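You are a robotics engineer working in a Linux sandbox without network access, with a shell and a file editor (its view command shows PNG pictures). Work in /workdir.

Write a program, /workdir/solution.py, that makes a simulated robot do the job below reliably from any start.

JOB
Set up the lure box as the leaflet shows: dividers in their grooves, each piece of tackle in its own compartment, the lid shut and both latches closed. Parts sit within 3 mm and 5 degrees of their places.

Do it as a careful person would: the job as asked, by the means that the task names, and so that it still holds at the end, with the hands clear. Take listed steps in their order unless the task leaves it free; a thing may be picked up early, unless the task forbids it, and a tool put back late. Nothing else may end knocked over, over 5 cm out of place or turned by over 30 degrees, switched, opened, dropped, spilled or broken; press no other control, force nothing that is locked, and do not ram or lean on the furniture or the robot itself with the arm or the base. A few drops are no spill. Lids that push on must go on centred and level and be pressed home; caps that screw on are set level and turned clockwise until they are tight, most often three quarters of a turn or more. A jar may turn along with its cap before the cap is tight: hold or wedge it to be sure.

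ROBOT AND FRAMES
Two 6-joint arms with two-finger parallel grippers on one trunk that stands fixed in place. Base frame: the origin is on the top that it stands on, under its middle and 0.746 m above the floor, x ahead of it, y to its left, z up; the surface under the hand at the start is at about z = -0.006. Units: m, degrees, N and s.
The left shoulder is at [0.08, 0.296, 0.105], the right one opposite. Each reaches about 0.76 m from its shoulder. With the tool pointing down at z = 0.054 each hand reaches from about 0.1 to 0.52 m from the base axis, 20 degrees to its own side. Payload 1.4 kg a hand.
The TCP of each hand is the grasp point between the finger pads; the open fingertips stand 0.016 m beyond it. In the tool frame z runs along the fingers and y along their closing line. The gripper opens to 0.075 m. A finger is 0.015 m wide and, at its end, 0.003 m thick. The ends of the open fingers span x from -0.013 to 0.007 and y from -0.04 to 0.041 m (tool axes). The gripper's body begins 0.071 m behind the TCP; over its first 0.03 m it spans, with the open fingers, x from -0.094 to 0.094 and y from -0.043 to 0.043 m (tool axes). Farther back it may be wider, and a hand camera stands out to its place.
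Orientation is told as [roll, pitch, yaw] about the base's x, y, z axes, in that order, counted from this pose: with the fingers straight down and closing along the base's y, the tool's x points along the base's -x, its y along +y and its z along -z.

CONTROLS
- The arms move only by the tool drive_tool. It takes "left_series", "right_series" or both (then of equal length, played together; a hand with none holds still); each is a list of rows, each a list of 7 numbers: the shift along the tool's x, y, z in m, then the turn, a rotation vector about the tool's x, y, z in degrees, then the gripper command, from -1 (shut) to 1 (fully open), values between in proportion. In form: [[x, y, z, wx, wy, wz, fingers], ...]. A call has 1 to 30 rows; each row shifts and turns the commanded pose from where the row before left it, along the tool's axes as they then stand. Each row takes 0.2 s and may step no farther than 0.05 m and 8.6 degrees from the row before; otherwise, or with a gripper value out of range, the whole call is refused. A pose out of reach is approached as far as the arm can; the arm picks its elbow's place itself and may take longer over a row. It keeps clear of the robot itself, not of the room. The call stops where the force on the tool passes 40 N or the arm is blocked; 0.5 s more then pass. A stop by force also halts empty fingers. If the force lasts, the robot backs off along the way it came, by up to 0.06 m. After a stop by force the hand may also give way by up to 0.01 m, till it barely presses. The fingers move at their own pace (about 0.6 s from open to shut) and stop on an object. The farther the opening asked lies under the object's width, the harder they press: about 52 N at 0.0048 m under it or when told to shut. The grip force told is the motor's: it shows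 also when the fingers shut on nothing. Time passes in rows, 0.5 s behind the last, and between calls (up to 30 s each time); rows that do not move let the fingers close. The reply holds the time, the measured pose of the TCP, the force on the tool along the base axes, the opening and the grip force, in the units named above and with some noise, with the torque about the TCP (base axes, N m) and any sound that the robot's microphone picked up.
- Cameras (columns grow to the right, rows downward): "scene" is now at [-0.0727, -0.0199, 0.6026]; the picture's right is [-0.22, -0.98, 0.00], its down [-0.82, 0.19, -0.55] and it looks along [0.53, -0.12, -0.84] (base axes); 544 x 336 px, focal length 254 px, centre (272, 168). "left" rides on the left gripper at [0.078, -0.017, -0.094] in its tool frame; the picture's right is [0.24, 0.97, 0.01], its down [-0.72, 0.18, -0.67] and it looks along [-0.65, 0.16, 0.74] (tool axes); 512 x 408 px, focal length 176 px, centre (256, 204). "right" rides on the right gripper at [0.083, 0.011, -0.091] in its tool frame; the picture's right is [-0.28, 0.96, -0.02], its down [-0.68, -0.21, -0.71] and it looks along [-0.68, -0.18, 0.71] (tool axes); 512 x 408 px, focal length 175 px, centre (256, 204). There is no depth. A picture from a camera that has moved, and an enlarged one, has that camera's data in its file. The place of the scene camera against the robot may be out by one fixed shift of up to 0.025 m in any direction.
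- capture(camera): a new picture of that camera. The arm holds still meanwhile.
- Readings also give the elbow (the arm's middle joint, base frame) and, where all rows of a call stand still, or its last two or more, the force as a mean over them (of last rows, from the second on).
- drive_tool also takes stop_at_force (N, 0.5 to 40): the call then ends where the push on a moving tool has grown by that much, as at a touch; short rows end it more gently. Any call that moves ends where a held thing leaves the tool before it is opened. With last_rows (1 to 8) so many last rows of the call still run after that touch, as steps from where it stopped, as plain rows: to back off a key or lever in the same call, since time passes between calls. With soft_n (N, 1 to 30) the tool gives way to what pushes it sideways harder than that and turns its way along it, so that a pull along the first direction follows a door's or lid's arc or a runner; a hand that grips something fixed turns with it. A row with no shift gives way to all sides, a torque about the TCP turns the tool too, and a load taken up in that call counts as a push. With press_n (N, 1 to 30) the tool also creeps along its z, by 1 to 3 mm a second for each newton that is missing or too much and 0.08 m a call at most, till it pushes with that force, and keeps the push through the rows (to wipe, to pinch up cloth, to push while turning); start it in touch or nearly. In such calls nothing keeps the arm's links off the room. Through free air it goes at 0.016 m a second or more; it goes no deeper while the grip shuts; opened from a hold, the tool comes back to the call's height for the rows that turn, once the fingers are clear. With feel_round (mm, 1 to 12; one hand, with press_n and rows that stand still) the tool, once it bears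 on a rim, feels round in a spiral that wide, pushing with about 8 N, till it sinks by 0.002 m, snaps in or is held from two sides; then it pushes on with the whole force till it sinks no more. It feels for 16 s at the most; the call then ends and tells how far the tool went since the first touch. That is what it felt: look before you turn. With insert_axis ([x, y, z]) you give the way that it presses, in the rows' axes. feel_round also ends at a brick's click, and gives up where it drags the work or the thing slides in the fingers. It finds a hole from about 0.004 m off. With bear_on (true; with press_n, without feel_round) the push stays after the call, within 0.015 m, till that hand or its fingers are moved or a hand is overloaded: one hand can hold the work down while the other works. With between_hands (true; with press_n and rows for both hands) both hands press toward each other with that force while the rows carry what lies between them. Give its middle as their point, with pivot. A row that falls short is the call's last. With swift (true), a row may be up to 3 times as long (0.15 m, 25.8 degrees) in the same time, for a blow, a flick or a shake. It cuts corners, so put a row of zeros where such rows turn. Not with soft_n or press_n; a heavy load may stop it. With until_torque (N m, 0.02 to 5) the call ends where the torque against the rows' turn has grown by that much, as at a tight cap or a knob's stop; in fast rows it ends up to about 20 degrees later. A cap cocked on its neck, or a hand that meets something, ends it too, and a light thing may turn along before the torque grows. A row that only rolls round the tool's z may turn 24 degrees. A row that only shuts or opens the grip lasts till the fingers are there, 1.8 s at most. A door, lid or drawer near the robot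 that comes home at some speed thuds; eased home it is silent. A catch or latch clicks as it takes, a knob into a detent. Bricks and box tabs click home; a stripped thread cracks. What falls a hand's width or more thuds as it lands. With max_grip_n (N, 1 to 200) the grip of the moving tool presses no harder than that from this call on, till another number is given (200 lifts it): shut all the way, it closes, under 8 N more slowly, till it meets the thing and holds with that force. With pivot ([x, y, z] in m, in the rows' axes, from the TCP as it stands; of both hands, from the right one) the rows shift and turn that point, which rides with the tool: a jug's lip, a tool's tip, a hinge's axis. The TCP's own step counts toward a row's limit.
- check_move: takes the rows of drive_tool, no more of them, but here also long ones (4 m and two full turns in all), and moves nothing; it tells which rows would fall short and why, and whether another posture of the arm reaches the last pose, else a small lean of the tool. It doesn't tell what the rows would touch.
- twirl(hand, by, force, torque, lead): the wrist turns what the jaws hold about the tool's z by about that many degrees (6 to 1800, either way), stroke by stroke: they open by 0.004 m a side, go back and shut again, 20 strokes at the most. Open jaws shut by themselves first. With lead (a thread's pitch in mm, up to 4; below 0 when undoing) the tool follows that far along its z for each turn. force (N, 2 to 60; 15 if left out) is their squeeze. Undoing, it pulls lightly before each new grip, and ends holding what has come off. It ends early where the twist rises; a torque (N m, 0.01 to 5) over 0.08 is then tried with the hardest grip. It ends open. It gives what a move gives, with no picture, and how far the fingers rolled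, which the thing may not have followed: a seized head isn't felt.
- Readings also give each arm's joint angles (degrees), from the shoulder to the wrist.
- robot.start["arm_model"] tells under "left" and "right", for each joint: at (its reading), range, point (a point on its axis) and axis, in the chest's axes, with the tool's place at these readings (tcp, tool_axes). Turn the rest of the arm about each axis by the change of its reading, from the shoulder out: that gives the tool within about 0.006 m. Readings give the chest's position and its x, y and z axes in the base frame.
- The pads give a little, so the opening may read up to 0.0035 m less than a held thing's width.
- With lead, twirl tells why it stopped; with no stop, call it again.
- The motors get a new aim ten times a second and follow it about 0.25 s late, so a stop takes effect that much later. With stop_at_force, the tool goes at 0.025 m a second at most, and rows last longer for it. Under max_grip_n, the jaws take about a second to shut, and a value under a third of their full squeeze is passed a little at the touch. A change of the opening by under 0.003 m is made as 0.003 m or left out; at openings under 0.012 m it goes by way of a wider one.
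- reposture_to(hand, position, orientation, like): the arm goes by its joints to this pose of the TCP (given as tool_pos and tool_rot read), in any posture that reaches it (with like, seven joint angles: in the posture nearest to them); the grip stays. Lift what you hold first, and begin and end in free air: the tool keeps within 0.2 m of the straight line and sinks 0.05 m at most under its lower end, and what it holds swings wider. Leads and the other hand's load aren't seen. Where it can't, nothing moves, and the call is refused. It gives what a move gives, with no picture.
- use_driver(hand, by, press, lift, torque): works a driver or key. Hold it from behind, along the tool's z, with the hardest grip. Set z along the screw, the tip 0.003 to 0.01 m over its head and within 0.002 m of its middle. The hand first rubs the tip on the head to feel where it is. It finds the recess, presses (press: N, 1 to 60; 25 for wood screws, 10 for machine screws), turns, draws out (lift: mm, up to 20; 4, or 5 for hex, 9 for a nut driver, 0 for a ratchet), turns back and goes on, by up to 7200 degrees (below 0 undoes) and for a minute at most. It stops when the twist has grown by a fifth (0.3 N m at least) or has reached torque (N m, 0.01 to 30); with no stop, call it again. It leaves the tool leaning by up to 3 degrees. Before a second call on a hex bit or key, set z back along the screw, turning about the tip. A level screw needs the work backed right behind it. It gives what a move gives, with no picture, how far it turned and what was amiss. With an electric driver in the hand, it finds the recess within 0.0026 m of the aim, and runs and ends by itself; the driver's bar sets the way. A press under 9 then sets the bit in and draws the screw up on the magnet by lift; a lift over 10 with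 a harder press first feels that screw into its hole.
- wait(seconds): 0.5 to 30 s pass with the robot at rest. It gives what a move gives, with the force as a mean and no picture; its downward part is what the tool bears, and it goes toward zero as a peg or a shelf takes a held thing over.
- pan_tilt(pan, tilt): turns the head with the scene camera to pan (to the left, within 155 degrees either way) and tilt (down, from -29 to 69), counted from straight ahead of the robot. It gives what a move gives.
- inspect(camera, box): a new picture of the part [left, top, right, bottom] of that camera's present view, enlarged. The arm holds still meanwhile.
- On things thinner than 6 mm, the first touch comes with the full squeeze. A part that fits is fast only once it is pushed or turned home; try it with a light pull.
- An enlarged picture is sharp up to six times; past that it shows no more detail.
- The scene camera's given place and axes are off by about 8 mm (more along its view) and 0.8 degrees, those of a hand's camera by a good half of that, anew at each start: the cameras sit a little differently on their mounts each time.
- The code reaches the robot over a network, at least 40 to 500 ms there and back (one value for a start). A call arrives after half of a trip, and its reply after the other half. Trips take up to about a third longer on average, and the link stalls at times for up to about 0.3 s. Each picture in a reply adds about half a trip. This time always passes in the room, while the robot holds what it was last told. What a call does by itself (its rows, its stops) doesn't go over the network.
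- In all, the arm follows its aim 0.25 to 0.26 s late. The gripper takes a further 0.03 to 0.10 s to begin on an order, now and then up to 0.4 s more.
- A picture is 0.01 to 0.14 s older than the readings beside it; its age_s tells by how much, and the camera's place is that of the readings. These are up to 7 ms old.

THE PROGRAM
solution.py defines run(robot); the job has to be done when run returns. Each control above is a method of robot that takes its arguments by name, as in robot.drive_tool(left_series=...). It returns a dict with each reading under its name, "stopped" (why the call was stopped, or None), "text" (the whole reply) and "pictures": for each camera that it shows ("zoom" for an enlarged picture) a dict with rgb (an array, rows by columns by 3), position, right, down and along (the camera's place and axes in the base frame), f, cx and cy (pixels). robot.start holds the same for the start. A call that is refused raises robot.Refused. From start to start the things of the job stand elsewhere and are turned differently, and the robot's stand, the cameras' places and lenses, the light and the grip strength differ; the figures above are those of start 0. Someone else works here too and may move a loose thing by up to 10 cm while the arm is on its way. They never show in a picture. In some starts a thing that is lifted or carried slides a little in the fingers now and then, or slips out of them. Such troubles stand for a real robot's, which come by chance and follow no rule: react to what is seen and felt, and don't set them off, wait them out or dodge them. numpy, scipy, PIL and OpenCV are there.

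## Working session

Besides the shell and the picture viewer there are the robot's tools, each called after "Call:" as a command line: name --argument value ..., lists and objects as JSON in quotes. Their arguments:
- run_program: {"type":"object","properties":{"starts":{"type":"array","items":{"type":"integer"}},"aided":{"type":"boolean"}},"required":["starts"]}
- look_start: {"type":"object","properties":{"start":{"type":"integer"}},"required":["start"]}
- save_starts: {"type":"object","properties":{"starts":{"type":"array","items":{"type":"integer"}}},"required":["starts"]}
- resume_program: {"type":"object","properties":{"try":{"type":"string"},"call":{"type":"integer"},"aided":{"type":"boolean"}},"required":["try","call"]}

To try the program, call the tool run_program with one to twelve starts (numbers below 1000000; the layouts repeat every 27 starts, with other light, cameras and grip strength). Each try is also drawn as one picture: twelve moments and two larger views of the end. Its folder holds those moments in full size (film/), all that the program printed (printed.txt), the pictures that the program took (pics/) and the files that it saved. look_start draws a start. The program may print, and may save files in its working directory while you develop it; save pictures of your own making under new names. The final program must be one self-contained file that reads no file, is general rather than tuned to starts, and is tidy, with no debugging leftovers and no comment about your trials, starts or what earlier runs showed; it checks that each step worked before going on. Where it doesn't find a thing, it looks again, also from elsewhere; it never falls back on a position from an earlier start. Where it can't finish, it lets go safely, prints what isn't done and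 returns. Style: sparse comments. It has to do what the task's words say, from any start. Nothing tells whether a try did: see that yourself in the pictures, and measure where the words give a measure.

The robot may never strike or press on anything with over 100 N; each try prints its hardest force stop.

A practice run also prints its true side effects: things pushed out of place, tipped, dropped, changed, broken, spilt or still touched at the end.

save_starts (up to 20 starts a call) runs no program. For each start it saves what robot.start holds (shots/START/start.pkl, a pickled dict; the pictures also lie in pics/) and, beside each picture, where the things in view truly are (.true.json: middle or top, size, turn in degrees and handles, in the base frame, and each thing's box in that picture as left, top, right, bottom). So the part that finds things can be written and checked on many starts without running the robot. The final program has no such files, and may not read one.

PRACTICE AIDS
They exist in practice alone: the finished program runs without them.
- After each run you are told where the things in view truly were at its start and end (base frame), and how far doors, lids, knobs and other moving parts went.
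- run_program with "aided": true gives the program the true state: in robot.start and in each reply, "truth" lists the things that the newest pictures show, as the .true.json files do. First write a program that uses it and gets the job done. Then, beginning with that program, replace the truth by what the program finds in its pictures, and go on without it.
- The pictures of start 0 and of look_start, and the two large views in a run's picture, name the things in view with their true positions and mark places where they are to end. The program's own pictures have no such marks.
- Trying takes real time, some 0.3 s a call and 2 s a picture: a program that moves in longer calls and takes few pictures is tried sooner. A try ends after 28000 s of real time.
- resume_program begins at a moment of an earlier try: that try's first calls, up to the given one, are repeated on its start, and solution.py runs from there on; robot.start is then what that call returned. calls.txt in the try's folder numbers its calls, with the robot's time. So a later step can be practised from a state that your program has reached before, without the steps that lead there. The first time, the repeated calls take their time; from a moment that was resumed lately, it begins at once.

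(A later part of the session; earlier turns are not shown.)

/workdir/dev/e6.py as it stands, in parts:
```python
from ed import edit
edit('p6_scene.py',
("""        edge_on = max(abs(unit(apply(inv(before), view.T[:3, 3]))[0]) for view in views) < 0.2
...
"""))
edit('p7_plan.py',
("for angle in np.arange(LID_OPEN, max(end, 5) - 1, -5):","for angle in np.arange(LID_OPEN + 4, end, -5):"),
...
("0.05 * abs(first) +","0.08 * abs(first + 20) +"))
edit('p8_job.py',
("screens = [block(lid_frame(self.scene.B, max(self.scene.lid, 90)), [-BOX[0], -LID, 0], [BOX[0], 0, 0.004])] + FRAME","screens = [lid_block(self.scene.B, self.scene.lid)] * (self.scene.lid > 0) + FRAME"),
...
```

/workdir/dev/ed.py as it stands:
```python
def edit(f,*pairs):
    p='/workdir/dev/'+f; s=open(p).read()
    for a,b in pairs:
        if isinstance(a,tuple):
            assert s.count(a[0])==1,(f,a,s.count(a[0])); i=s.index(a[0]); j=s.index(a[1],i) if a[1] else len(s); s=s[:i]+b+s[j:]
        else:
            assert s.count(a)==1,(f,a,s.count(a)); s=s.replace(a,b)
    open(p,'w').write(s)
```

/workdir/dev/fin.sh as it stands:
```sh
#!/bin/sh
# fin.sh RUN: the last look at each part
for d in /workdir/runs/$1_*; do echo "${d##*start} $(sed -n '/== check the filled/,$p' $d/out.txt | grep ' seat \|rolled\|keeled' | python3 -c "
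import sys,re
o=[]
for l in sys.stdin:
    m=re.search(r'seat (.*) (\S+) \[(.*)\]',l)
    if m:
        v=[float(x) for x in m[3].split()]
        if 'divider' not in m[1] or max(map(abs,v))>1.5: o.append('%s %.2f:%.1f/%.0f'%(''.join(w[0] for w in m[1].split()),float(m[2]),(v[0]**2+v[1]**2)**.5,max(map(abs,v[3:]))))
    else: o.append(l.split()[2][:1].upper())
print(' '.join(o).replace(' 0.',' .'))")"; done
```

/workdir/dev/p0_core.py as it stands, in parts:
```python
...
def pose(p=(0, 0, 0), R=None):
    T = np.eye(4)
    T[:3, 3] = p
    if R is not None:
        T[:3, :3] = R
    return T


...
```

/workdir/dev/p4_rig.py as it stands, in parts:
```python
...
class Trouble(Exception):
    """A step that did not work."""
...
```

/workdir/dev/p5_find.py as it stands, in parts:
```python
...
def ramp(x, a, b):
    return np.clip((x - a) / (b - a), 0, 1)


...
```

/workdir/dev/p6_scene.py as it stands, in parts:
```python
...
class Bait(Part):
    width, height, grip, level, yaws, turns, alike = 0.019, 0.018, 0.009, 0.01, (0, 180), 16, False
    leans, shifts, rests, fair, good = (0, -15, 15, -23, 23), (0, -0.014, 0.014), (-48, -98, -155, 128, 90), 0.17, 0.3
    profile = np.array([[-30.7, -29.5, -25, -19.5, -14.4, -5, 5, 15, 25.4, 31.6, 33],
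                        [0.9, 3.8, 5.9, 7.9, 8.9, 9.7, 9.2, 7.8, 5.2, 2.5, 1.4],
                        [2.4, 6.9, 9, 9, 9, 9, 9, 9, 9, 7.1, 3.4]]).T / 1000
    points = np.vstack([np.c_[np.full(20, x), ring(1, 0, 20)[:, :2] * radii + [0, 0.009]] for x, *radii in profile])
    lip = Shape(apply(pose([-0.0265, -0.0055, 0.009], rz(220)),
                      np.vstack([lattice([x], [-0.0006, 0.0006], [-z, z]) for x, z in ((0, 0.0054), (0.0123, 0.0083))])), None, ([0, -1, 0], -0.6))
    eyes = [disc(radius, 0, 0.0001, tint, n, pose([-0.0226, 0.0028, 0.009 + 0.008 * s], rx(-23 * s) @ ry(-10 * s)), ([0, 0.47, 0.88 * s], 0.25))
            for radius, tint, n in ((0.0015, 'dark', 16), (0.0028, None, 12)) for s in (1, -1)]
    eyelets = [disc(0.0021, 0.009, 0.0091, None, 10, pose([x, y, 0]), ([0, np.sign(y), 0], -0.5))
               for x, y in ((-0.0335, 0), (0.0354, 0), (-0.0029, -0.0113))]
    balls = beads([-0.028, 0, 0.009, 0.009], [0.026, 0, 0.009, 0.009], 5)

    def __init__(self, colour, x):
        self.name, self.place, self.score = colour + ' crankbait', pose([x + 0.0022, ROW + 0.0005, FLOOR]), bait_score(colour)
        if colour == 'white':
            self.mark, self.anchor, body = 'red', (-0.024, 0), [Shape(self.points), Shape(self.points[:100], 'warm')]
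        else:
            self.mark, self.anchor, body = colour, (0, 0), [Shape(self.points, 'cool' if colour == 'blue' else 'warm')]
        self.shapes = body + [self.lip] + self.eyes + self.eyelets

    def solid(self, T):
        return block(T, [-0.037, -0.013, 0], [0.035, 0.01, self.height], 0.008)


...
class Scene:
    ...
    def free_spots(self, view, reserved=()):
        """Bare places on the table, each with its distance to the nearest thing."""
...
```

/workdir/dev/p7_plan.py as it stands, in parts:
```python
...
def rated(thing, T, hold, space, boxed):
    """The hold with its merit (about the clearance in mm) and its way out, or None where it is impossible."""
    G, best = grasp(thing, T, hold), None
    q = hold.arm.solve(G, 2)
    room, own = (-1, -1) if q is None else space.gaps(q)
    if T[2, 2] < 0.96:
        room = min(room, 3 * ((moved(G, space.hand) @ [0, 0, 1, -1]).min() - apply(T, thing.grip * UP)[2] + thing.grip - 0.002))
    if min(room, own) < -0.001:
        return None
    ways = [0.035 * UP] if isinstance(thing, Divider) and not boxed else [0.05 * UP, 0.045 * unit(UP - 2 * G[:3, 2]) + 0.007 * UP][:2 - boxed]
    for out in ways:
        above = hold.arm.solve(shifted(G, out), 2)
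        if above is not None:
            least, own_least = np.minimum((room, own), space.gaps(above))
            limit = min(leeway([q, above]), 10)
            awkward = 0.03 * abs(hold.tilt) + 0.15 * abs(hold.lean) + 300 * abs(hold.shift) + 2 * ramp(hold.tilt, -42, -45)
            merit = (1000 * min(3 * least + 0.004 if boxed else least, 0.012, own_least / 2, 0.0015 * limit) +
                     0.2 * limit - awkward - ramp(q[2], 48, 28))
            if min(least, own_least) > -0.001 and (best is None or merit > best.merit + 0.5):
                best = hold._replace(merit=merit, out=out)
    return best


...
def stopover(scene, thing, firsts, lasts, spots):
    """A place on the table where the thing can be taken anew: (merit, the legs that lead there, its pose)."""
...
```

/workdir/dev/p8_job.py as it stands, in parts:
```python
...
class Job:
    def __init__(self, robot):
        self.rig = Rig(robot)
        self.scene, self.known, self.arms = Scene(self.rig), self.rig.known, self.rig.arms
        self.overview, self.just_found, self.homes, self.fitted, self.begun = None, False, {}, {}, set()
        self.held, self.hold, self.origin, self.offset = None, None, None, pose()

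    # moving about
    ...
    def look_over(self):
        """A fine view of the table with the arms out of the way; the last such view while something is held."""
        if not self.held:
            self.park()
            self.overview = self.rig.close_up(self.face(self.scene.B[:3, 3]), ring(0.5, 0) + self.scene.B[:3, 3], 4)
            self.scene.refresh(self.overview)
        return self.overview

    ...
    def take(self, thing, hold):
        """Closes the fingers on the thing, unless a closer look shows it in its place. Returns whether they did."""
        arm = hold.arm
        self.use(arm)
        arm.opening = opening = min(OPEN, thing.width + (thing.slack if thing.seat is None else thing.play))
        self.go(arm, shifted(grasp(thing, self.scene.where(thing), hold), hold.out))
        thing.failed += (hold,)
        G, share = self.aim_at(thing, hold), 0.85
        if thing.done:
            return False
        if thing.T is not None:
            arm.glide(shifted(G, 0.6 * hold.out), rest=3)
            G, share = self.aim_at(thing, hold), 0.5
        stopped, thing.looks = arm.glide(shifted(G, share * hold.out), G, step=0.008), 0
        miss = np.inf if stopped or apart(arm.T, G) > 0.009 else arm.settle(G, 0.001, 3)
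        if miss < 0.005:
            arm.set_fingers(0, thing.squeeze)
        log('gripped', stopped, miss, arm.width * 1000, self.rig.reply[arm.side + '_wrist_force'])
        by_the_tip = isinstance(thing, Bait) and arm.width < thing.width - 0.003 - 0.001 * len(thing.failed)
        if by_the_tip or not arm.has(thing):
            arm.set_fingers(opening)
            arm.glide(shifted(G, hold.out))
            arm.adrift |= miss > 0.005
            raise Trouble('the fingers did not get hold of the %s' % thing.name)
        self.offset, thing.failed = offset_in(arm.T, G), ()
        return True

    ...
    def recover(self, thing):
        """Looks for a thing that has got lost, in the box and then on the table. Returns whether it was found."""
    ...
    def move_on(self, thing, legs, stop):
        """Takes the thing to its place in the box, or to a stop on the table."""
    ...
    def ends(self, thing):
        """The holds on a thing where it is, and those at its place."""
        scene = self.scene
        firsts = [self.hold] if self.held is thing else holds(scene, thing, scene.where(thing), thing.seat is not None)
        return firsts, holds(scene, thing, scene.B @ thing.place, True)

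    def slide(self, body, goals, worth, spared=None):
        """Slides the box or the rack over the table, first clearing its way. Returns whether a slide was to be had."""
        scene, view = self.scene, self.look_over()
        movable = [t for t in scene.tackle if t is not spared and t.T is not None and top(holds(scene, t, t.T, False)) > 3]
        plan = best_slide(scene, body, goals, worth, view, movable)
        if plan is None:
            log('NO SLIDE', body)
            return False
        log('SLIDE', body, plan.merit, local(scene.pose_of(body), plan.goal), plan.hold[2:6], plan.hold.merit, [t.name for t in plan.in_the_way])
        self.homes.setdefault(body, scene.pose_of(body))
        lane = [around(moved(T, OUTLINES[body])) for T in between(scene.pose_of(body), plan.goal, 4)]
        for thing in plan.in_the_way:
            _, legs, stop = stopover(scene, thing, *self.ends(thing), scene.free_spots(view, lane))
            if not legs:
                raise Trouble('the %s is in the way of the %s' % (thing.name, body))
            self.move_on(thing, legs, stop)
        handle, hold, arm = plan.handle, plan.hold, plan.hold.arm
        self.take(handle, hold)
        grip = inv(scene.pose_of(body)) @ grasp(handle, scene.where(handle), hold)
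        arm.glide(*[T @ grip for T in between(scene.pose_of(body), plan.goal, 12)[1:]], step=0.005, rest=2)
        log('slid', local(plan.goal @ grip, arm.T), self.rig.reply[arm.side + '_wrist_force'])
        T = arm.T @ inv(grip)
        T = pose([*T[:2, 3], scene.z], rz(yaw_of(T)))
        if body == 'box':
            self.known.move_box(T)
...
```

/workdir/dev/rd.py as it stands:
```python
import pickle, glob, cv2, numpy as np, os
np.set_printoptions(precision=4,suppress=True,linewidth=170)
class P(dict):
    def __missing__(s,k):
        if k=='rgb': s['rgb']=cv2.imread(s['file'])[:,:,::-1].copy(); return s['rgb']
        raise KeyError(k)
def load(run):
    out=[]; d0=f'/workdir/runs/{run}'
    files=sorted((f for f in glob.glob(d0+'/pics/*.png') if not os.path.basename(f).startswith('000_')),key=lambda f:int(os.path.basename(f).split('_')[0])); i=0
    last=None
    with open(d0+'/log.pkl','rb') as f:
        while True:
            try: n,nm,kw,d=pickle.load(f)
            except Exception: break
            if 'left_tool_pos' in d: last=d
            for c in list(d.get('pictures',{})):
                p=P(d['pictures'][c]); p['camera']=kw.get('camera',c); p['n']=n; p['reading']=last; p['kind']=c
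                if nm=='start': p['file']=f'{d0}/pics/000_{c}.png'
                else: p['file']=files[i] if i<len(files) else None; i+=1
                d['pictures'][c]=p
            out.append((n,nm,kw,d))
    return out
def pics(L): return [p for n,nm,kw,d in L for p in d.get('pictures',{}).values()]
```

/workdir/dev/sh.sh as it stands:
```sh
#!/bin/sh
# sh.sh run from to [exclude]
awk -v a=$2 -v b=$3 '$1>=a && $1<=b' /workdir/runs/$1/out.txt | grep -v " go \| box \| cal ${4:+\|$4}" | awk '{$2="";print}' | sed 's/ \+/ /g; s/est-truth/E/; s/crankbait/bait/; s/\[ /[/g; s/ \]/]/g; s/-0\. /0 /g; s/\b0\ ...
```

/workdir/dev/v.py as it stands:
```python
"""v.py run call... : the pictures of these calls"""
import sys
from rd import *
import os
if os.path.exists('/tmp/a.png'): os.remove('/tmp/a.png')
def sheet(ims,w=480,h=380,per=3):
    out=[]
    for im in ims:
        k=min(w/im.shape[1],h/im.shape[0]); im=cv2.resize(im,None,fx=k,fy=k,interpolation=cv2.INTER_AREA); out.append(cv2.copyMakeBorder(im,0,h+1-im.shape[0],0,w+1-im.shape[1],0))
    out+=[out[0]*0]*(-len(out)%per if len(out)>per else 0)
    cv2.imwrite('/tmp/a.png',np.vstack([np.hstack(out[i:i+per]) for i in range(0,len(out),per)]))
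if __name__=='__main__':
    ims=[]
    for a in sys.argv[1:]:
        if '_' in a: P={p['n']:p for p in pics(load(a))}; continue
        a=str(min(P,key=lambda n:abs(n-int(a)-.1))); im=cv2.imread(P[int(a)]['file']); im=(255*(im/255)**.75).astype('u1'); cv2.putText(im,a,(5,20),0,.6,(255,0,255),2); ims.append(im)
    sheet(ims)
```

```bash
cd /workdir; sh dev/fin.sh 061 | sed 's/d \.[0-9]*:[01]\.[0-9]\/[01] //g'; python3 dev/st.py 061 | cut -c1-240; grep -E "==|TROUBLE|SLIDE|blue crank|LOST|HEARD|stopover" runs/061_start495/out.txt | cut -c1-150 | head -70
```

```text
488 rb .64:2.3/0 sst .69:1.6/0 yb .62:0.4/0 st .53:1.9/0 ls .35:0.5/0 K oc .70:5.0/36 bc .55:1.1/1 wc .56:1.7/1 rb .67:1.3/0 rb .60:1.7/0 rb .57:1.2/0 K oc .53:5.4/36 oc .51:0.7/0
489 rb .61:1.6/0 sst .56:1.2/0 yb .59:0.9/0 st .44:0.9/0 ls .34:0.6/0 oc .50:1.2/0 bc .56:1.1/0 wc .54:0.9/1
490 rb .65:0.9/0 sst .63:0.6/0 yb .70:0.8/0 st .65:0.4/0 ls .43:2.0/0 oc .53:0.5/1 bc .49:0.9/0 wc .48:1.0/1
491 rb .69:0.4/0 sst .65:0.8/0 yb .71:0.7/0 st .62:0.3/0 ls .45:1.6/0 oc .44:1.3/0 bc .50:0.6/1 wc .55:0.5/0
492 rb .65:0.2/0 sst .65:0.9/0 yb .61:0.8/0 st .58:0.8/0 ls .34:0.5/0 oc .54:1.5/1 bc .49:1.8/1 wc .50:0.7/1
493 rb .65:1.1/0 sst .68:1.3/0 yb .65:1.0/0 st .63:0.9/0 ls .35:0.4/0 oc .53:0.5/0 bc .47:1.7/0 wc .48:0.8/0
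494 rb .63:0.2/0 sst .62:0.4/0 yb .60:1.0/0 st .56:0.7/0 ls .31:1.6/0 oc .49:0.2/0 bc .52:1.3/1 wc .53:1.1/0
495 
496 rb .54:0.1/0 sst .63:1.1/0 yb .58:0.5/0 st .56:0.1/0 ls .40:1.0/0 oc .51:0.6/0 bc .44:0.8/0 wc .40:0.7/1
497 rb .61:0.4/0 sst .64:0.3/0 yb .57:0.1/0 st .40:0.8/0 ls .33:1.7/0 oc .54:0.6/1 bc .56:1.5/0 wc .51:0.1/1
488 931 | oc@453 STOPPED:anded pose is now measured one LOST: T:crankbait slipped from fingers many T:t get hold of orange crankbait | sl@874 H:thud | ll@900 H:click+
489 660 | bb@563 SLIDE:box 6 | sl@595 H:thud | ll@620 H:click+
490 650 | sl@591 H:thud | ll@617 H:click+
491 889 | d4@139 SLIDE:box 4 | d5@190 SLIDE:rack  | d6@249 SLIDE:box 8 SLIDE:box 9 | rb@331 T:red bobber is not where it was | oc@654 T: crankbait is not where it was many | bb@784 SLIDE:box 7 | bb@801 SLIDE:rack  | sl@835 H:thud | ll@860 H
492 654 | sl@599 H:thud | ll@623 H:click+
493 733 | rb@236 T:red bobber is not where it was+ many | sl@681 H:thud | ll@704 H:click+
494 814 | st@349 SLIDE:box 8 many | bc@606 T: crankbait is not where it was | bb@732 SLIDE:box 8 | sl@765 H:thud | ll@784 H:click+
495 1124 | d6@215 T:divider is not where it was SLIDE:rack  T:rack is not where it was SLIDE:rack  many | rb@291 SLIDE:box 1 STOPPED:anded pose is now measured one LOST: T:crankbait slipped from fingers SLIDE:box 5 T:did not get hold of red
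496 698 | d5@167 SLIDE:rack  | rb@247 T:did not get hold of red bobber | bc@518 T:not get hold of blue crankbait | ll@668 H:click+
497 780 | ls@400 SLIDE:box 8 many | oc@494 SLIDE:box 5 | bb@701 SLIDE:box 7 | sl@730 H:thud | ll@749 H:click+
0 0 == raise the arms
2 8 == find the box and the parts
48 68 found blue crankbait [ 0.197 -0.168 -0.006] 152.145 1.000 0.292
52 83 found blue crankbait [ 0.197 -0.168 -0.006] 151.823 1.000 0.332
60 94 found blue crankbait [ 0.195 -0.172 -0.006] 152.019 1.000 0.242
66 98 found blue crankbait [ 0.195 -0.165 -0.006] 152.090 0.983 0.279
66 98 found blue crankbait [ 0.195 -0.165 -0.006] 152.076 0.982 0.278
72 103 found blue crankbait [ 0.196 -0.168 -0.006] 153.740 0.999 0.261
74 107 == fit divider 1
101 155 == fit divider 2
128 200 == fit divider 3
157 248 == fit divider 4
186 293 == fit divider 5
213 337 == fit divider 6
215 344 TROUBLE the divider is not where it was
223 357 SLIDE rack 8.939 [35.  -5.1  0.   0.   0.   0. ] (-15, 0, 0, 180) 10.431 []
226 372 TROUBLE the rack is not where it was
234 386 SLIDE rack 9.250 [19.8 15.3  0.   0.   0.   0. ] (-15, 0, 0, 180) 10.431 []
275 470 == check the dividers
283 473 == stow the red bobber
291 492 SLIDE box 1.174 [  5.8 -70.5   0.    0.    0.  -15. ] (0, 0, 0, 0) 17.080 ['blue crankbait']
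295 514 take blue crankbait 13.760 right (-8, 0, 0, 180) 13.760 moved [ 0.4 -0.   0.9  0.   0.   0. ] 
298 517 take blue crankbait 13.760 right (-8, 0, 0, 180) 13.760 moved [ 0.5  0.3 -0.   0.   0.   0. ] 
305 531 LOST blue crankbait 0.000 ]
305 531 TROUBLE the blue crankbait slipped from the fingers
314 547 SLIDE box 5.674 [  5.8 -70.5   0.    0.    0.  -15. ] (0, 0, 0, 0) 17.080 []
333 595 stopover 9.155 [ 0.26   0.08  -0.005]
373 673 TROUBLE the fingers did not get hold of the red bobber
382 682 stopover 10.370 [ 0.26   0.08  -0.004]
385 688 TROUBLE the red bobber is not where it was
392 698 stopover 6.628 [ 0.26   0.08  -0.004]
441 796 == stow the split shot tub
457 841 LOST split shot tub 0.000 1
457 841 TROUBLE the split shot tub slipped from the fingers
548 974 == stow the yellow bobber
556 990 stopover 11.513 [ 0.44  -0.4   -0.005]
615 1092 == stow the swivel tub
664 1163 == stow the leader spool
717 1234 TROUBLE the leader spool has turned in the fingers
717 1234 stopover 13.339 [ 0.14   0.04  -0.005]
763 1312 TROUBLE the leader spool does not go into its place
809 1377 TROUBLE the leader spool does not go into its place
853 1439 TROUBLE the leader spool does not go into its place
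892 1495 TROUBLE the leader spool does not go into its place
935 1555 TROUBLE the leader spool does not go into its place
980 1621 TROUBLE the leader spool does not go into its place
1020 1679 TROUBLE the leader spool does not go into its place
1061 1738 TROUBLE the leader spool does not go into its place
1104 1799 TROUBLE the leader spool does not go into its place
1104 1799 == let go
1106 1811 == put the box back
1112 1812 SLIDE box 9.264 [-32.1  84.7  -0.1   0.    0.   14.2] (0, 0, 0, 0) 17.080 []
1122 1849 == put the divider block back
1122 1849 == move the hands clear
```

```bash
cd /workdir; grep -l "== stow the red" runs/*/out.txt | wc -l; grep " LOST " runs/*/out.txt | sed 's/runs.//; s/.out.txt//' | cut -c1-70; sh dev/sh.sh 061_start488 440 720 | cut -c1-140 | grep -v " down \|keeled\| go \|hover\|near" | awk '{key=$2" "$3" "$4" "$5" "$6; if (key!=p) print; p=key}' | head -70
```

```text
144
034_start216:1453 2322 LOST blue crankbait 0.011  0.1
038_start228:333 564 LOST split shot tub 0.000 ight joints allow a tur
040_start302:637 1081 LOST leader spool 0.000 1.3
040_start306:738 1119 LOST orange crankbait 0.000 1]
041_start421:270 395 LOST split shot tub 0.000 65]
046_start435:375 617 LOST leader spool 0.000 : 18.0
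046_start435:416 681 LOST leader spool 0.000 : 24.6
059_start475:636 880 LOST white crankbait 0.000 ]
061_start488:453 637 LOST orange crankbait 0.000 ght joints allow a tu
061_start495:305 531 LOST blue crankbait 0.000 ]
061_start495:457 841 LOST split shot tub 0.000 1
444 sight 0.392
444 take orange bait 6.650 right (30, -15, 0.014, 0) 6.650 moved [-1.4 -0.5 -0.4 0 0 0.1]
447 sight 0.378
447 take orange bait 6.650 right (30, -15, 0.014, 0) 6.650 moved [3. -0.2 0 0 0 0.4]
452 gripped 0.001 16.200 [-0.3, -2.4, 1.8]
453 STOPPED stopped in row 10 (right hand): the held thing left the tool; the commanded pose is now the measured one
453 LOST orange bait 0.000 ght joints allow a turn about the tool's z of: [190.0, -50.0]
453 TROUBLE the orange bait slipped from the fingers
468 seat orange bait 0.029 [7. -1.7 0 0 0 -2.]
480 found orange bait [0.296 0.057 -0.003] 150.908 0.836 0.470
482 plan orange bait 13.400 14.000 -inf
488 stopover 16.152 [0.34 -0.42 -0.003]
494 sight 0.400
494 take orange bait 13.400 right (20, 0, 0, 0) 13.400 moved [-3.4 3.3 0 0 0 -2.1]
497 sight 0.351
497 take orange bait 13.400 right (20, 0, 0, 0) 13.400 moved [2.9 -1.2 0 0 0 0.2]
500 gripped 0.001 18.400 [-0.7, 0.3, 1.8]
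507 held 0.262 [0.1 0.1 0.2 0 -0.8 -0.4]
510 plan orange bait 14.000 14.000 16.800
513 sight 0.476
513 take orange bait 14.000 right (0, 0, 0, 0) 14.000 moved [-0.7 -1.5 0 0 0 -1.5]
516 sight 0.447
516 take orange bait 14.000 right (0, 0, 0, 0) 14.000 moved [-0.1 0.4 0 0 0 -0.1]
519 gripped 0.000 18.400 [0.1, 0.2, 2.5]
526 held 0.148 [2.1 -1.8 -0.8 0 -1.1 -0.6]
538 set [-0.769 -0.058 0.72]
542 seat orange bait 0.427 [-0.7 -5.8 1.7 -36. -0.3 0.9]
542 plan orange bait 10.550 14.000 0.486
550 stopover 10.374 [0.16 0 -0.003]
577 seat orange bait 0.515 [-0.4 -6.2 1.7 -36. -0.2 0.6]
577 take orange bait 10.550 left (0, 23, 0, 0) 10.550 moved [0.4 -0.5 -0.4 0 0.1 -0.1]
578 gripped inf 26.200 [5.1, -3.3, 12.3]
580 TROUBLE the fingers did not get hold of the orange bait
580 plan orange bait 10.100 14.000 3.486
589 stopover 12.509 [0.14 -0.02 -0.002]
592 seat orange bait 0.490 [-0.1 -6.2 1.7 -36. -0.3 1.]
592 take orange bait 10.100 left (-15, 23, 0, 0) 10.100 moved [0.4 -0.2 -0.2 0 -0.1 0.2]
595 gripped 0.001 16.700 [1.7, -0.4, 4.0]
599 held 0.161 [-0.6 2.2 1. 0 -0.6 1.3]
602 plan orange bait 13.550 14.000 16.260
607 sight 0.444
607 take orange bait 13.550 right (-15, 0, 0, 0) 11.083 moved [4.7 -1.3 -0.1 0 0 2.3]
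609 found blue bait [0.139 0.082 -0.003] -143.188 1.000 0.460
609 refresh blue bait True 0.884 0.004
610 sight 0.400
610 take orange bait 13.550 right (-15, 0, 0, 0) 11.140 moved [-0.5 -1.5 0 0 0 0.5]
614 gripped 0.001 17.800 [-0.1, 1.3, 2.8]
622 held 0.089 [1.5 -3.3 -1.5 0 -1.8 1.2]
631 set [-0.199 -0.061 -0.297]
635 seat orange bait 0.520 [-2.4 -6.2 1.7 -36. 0 -0.]
635 plan orange bait 10.550 14.000 3.486
643 stopover 12.505 [0.14 -0.02 -0.003]
646 seat orange bait 0.585 [-0.6 -5.9 1.7 -36. 0.1 -0.4]
646 take orange bait 10.100 left (-15, 23, 0, 0) 10.100 moved [0.9 -0.2 -0.2 0 0 -0.]
649 gripped 0.001 17.300 [1.7, -0.2, 4.9]
653 held 0.204 [1.7 1.4 2.2 0 4.8 -0.5]
656 plan orange bait 13.550 14.000 16.260
662 sight 0.421
662 take orange bait 13.550 right (-15, 0, 0, 0) 9.254 moved [-2.3 -3.3 0 0 0 4.2]
665 sight 0.446
665 take orange bait 13.550 right (-15, 0, 0, 0) 9.242 moved [-0.3 -1.2 0 0 0 0.]
668 gripped 0.001 17.800 [0.3, -0.2, 3.4]
676 held 0.136 [-0.3 -0.5 1. 0 1.1 3.3]
687 set [0.333 0.735 -0.27]
691 seat orange bait 0.255 [0.8 -0.4 0 0 0 2.2]
691 == stow the blue bait
691 plan blue bait 13.760 14.000 16.260
695 found white bait [0.204 -0.344 -0.003] -10.590 0.624 0.196
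695 refresh white bait True 0.510 0.016
696 sight 0.497
```

```bash
cd /workdir/dev; sh sh.sh 061_start488 760 875 | cut -c1-140 | grep  "orange\|keeled\|==" | head -30; grep keeled ../runs/061_start488/out.txt | awk '$1>470 && $1<700' | cut -c1-50 | uniq -w 12; python3 v.py 061_start488 447 497 516 542 610 665 691 $(grep "seat orange" ../runs/061_start488/out.txt | tail -2 | cut -d' ' -f1)
```

```text
764 == put the divider block back
764 == check the filled box
779 keeled 0.705 0.262 -47.994
779 seat orange bait 0.705 [-1.1 -4.9 1.7 -36. -0.2 0.7]
781 == set the red bobber straight
809 == set the orange bait straight
809 plan orange bait 10.550 14.000 3.486
820 keeled 0.528 0.260 -47.995
820 seat orange bait 0.528 [0.3 -5.4 1.7 -36. -0.5 1.5]
820 take orange bait 10.550 left (0, 23, 0, 0) 10.550 moved [1.9 0.8 0.6 0 -0.3 0.4]
834 plan orange bait 14.000 14.000 16.800
839 take orange bait 14.000 right (0, 0, 0, 180) 13.024 moved [-2.8 0.2 0 0 0 6.8]
842 take orange bait 14.000 right (0, 0, 0, 180) 13.228 moved [-0.3 -0.7 0 0 0 0.1]
866 seat orange bait 0.514 [0.6 -0.3 0 0 0 -0.1]
866 == put the divider block back
866 == shut the lid
480 676 keeled 0.470 0.210 -154.994
494 695 keeled 0.400 0.219 -154.995
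497 699 keeled 0.351 0.205 -155.000
513 735 keeled 0.476 0.227 -155.010
516 739 keeled 0.447 0.241 -155.001
542 778 keeled 0.427 0.260 -154.983
577 839 keeled 0.515 0.298 -155.004
592 862 keeled 0.490 0.307 -154.999
607 908 keeled 0.444 0.194 -97.914
610 912 keeled 0.400 0.165 -97.982
635 956 keeled 0.520 0.207 90.000
646 978 keeled 0.585 0.241 -98.013
662 1026 keeled 0.421 0.222 -47.955
665 1031 keeled 0.446 0.204 -48.000
691 1074 keeled 0.375 0.255 -47.982
695 1095 keeled 0.232 0.196 -155.031
698 1099 keeled 0.079 0.033 90.001
```

View /tmp/a.png

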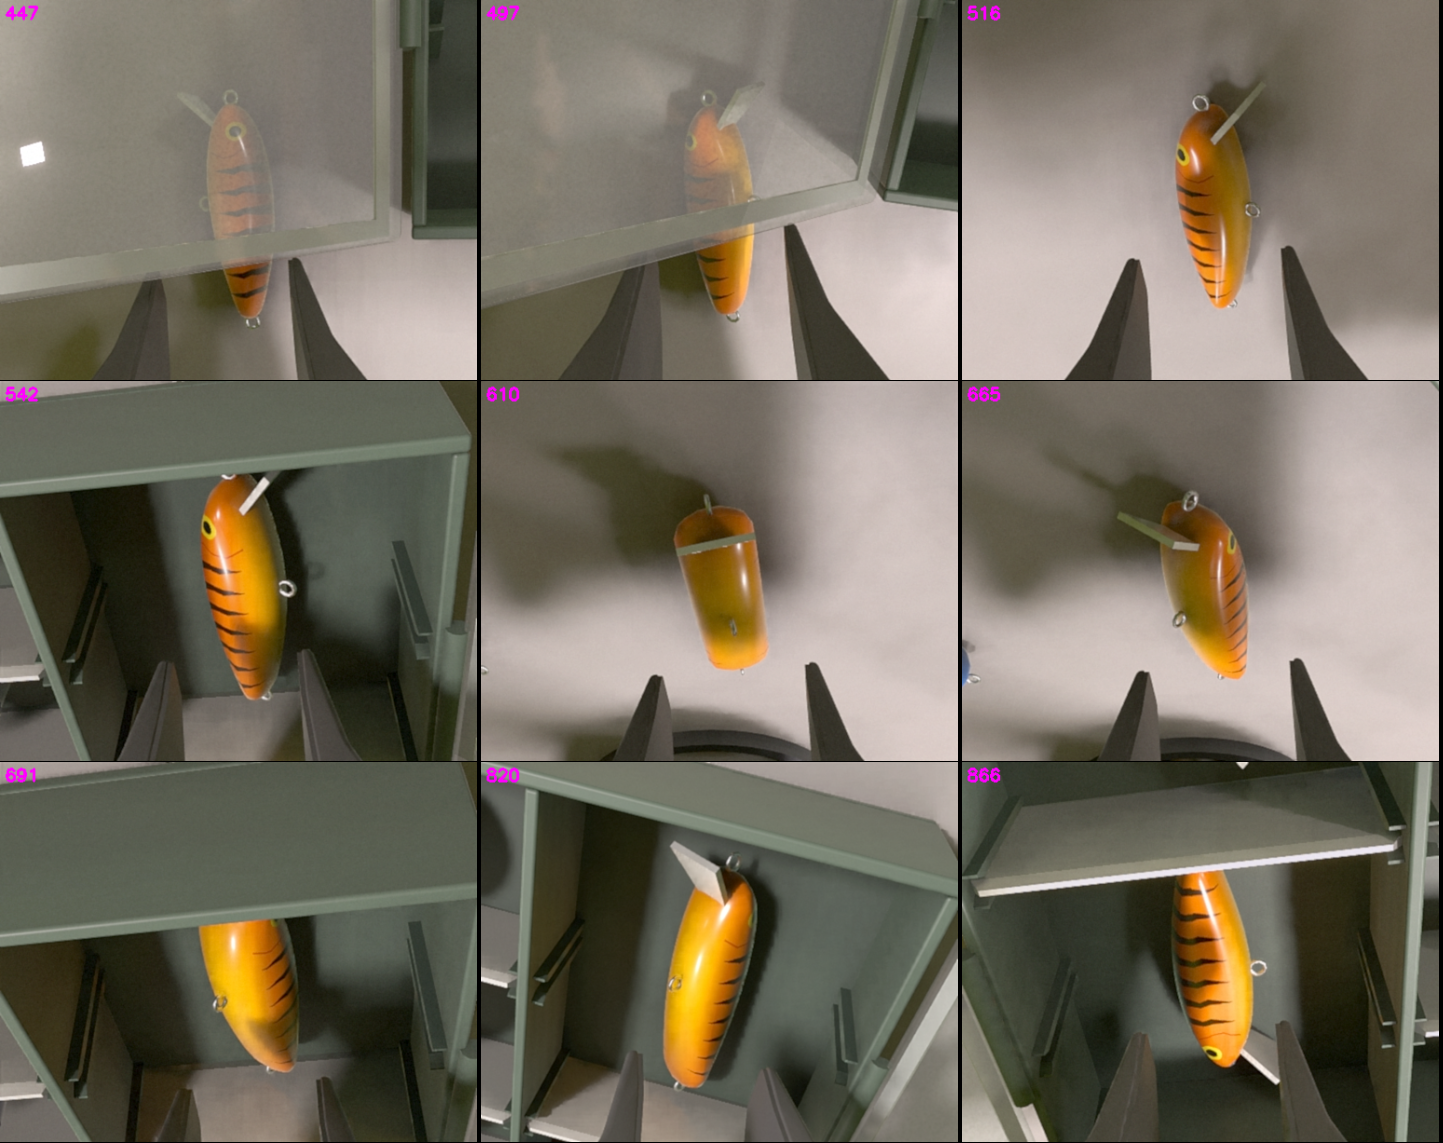

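```bash
cd /workdir/dev; cat > e1.py <<'E'
from ed import edit
edit('p6_scene.py',('(0, -0.014, 0.014), (-48','(0, -0.014, 0.007, 0.014), (-48'))
edit('p7_plan.py',
('''            awkward = 0.03 * abs(hold.tilt) + 0.15 * abs(hold.lean) + 300 * abs(hold.shift) + 2 * ramp(hold.tilt, -42, -45)
''','''            awkward = 0.03 * abs(hold.tilt) + 2 * ramp(hold.tilt, -42, -45) + 0.15 * abs(hold.lean) + off_centre
'''),
('''    for out in ways:
''','''    # A bait's tapering tail is the least sure place to hold it.
    off_centre = 300 * abs(hold.shift) + 5 * (hold.shift > 0.01)
    for out in ways:
'''))
edit('p8_job.py',
('''        self.held, self.hold, self.origin, self.offset = None, None, None, pose()
''','''        self.held, self.hold, self.origin, self.offset, self.stray = None, None, None, pose(), None
'''),
(('''            _, legs, stop = stopover(scene, thing, *self.ends(thing), scene.free_spots(view, lane))''','''        handle, hold, arm = plan.handle'''),
'''            self.clear_away(thing, lane)
'''),
('''    def slide(self, body''','''    def clear_away(self, thing, lane=()):
        """Lays a piece that is in the way on a bare place. Till it is back on the table, it counts as astray."""
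        _, legs, stop = stopover(self.scene, thing, *self.ends(thing), self.scene.free_spots(self.overview, lane))
        self.stray = thing if legs or self.held else None
        if not legs:
            raise Trouble('the %s is in the way' % thing.name)
        self.move_on(thing, legs, stop)

    def slide(self, body'''),
('''        if thing.done:
            return True
        if self.held is not thing and scene.where''','''        if thing.done:
            return True
        stray, self.stray = self.stray, None
        if stray and stray.T is None:
            if self.held or stray.seat is not None or self.recover(stray) and stray.T is None:
                self.look_over()
                self.clear_away(stray)
            return False
        if self.held is not thing and scene.where'''))
E
python3 e1.py; sh mk.sh r10; cat r14.py; for r in 038_start228:333 041_start421:270 040_start302:637; do echo $r; sh sh.sh ${r%:*} ${r#*:} $((${r#*:}+90)) | grep -v " go \|^left\|^right\|chest\|head pan" | cut -c1-110 | awk '{key=$2" "$3" "$4" "$5" "$6; if (key!=p) print; p=key}' | head -12; done
```

```text
JOB = []


def run(robot):
    robot = Logged(robot) if type(robot).__name__!='Replay' else robot
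    job = Job(robot); sc = job.scene; JOB.append(job)
    job.raise_arms(); job.persist(job.survey); rng = np.random.default_rng(int(abs(sc.B[0, 3]) * 1e6))
    for g in GROOVES:
        d = Divider(0); d.slot = None; d.seat = d.place = pose([*g, FLOOR]); sc.dividers.append(d)
    for th in (sc.tackle[0], sc.tackle[2]):
        try:
            log('== tip', th.name)
            P, room = sc.free_spots(job.look_over()); P = P[np.argsort(abs(norm(P - th.T[:3, 3], axis=1) - 0.075))]
            for _ in range(4):
                firsts = holds(sc, th, th.T, False, [(job.arms['right'], t, 0, 0) for t in (40, -42)]); T0 = th.T; legs = None
                for p in P[:200] if firsts else []:
                    S = pose(p + th.grip * UP + (0.002 if th.mark == 'red' else 0.035) * UP, rz(rng.uniform(0, 360)) @ ry(82 if th.mark == 'red' else 97)) @ pose(-th.grip * UP)
                    legs = pairs(th, firsts, holds(sc, th, S, False, styles_of(firsts, 4)) if th.mark == 'red' else high(job, th, S, firsts))
                    if top(legs) > 2: break
                if not legs: print('cannot tip', th.name); break
                try: job.move_on(th, legs, S); th.T = T0; break
                except Trouble as e: log('TROUBLE', e)
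            job.park(); log('== stow', th.name)
            if legs: job.persist(job.stow, th); print(th.name, check(job, th, sc.where(th)))
        except Trouble as e: log('FAILED', e); print('FAILED', th.name, e)
        if job.held: break


def high(job, th, S, firsts):
    arm = job.arms['right']; sp = grip_space(job.scene, th, arm, False); out = []
    for st in styles_of(firsts, 4):
        for yaw in (0, 180):
            h = Hold(10, *st, yaw, 0.04 * UP); qs = [arm.solve(shifted(grasp(th, S, h), z * UP), 4) for z in (0, 0.04)]
            if all(q is not None and min(sp.gaps(q)) > 0.001 for q in qs): out.append(h)
    return out
038_start228:333
333 STOPPED stopped in row 9 (right hand): the held thing left the tool; the commanded pose is now the measure
333 LOST split shot tub 0.000 ight joints allow a turn about the tool's z of: [90.0, -150.0]
333 TROUBLE the split shot tub slipped from the fingers
344 seat split shot tub 0.024 [-6.4 -0.2 0 0 0 0.] E [98.2 -152.1 4.]
356 found split shot tub [0.45 -0.188 -0.] 0.000 0.834 0.648
358 plan split shot tub 14.000 13.550 16.260
361 sight 0.539
361 take split shot tub 13.550 right (-15, 0, 30) 13.550 moved [-2.1 -1.2 -0.2 0 0 0.] E [-2.8 -3.5 -0.2]
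367 gripped 0.001 30.700 [1.5, 0.2, 0.7]
374 held 0.631 [1.4 -0.1 1.4 0 0 0.] E [-0.8 0.8 -0.2] tilt 1
380 hover [0.159 -1.178 41.972]
381 down 0.031 [-0.525 -0.865 0.304] [0.6, 0.2, 2.4]
041_start421:270
270 STOPPED stopped in row 9 (right hand): the held thing left the tool; the commanded pose is now the measure
270 LOST split shot tub 0.000 65]
270 TROUBLE the split shot tub slipped from the fingers
277 seat split shot tub 0.089 [0.2 -7.6 0 0 0 -0.] E [-258.9 -85.5 4.]
281 found split shot tub [0.505 -0.363 -0.] 0.000 0.596 0.705
283 plan split shot tub 14.000 13.550 16.260
286 sight 0.639
286 take split shot tub 13.550 right (-15, 0, 0) 13.550 moved [1.4 0 -0.2 0 0 0.] E [0.8 -1.2 -0.2]
289 gripped 0.001 30.600 [0.3, 0.7, 1.5]
296 held 0.432 [2.3 0 -3. 0 0 0.] E [1. -0.5 2.] tilt 2
302 hover [0.41 -0.378 44.349]
303 down 0.031 [-0.084 -0.611 -0.351] [0.5, -0.8, 2.1]
040_start302:637
637 LOST leader spool 0.000 1.3
637 TROUBLE the leader spool slipped from the fingers
644 seat leader spool 0.119 [-6.8 -0.6 0 0 0 -0.] E [82.8 249. -14.]
656 found leader spool [0.422 -0.178 -0.004] 0.000 0.802 0.574
658 plan leader spool -inf 9.373 -inf
664 NO SLIDE box
670 SLIDE rack 3.402 [-7.9 23.7 0 0 0 -15.] (0, 0, 180) 10.894 []
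673 rack [0.449 -0.171 -0.005] 161.220 0.477 False 0.676
673 take rack 10.894 right (0, 0, 180) 8.109 moved [-4.2 3. 0 0 0 -0.4] truth: none
679 gripped 0.004 59.400 [2.9, 1.5, -0.2]
680 slid [0.9 0.2 2.3 0.4 0.4 -0.5] [10.3, 2.3, 0.4]
681 SHORT arm can: row 1 (row 1: the arm can't take that pose from this posture; short by 0.0 m and 3.0
```

```bash
cd /workdir && ls && cat dev/final.sh && cat dev/mk.sh && wc -l solution.py dev/p*.py
```

```text
dev
keep046
pics
runs
shots
solution.py
start0
#!/bin/sh
cd /workdir; cat dev/p[0-9]_*.py | grep -v '^ *log(\|#D$' > solution.py; python3 -c "import solution"; wc solution.py
#!/bin/sh
cd /workdir; cat dev/p[0-9]_*.py dev/dbg.py dev/logwrap.py dev/$1.py > solution.py; python3 -m pyflakes solution.py 2>/dev/null; python3 -c "import solution"
  2903 solution.py
   175 dev/p0_core.py
   110 dev/p1_body.py
   100 dev/p2_see.py
   152 dev/p3_lines.py
   445 dev/p4_rig.py
   212 dev/p5_find.py
    92 dev/p5_match.py
   497 dev/p6_scene.py
   254 dev/p7_plan.py
   756 dev/p8_job.py
    25 dev/p9_run.py
    38 dev/probe2.py
  5759 total
```

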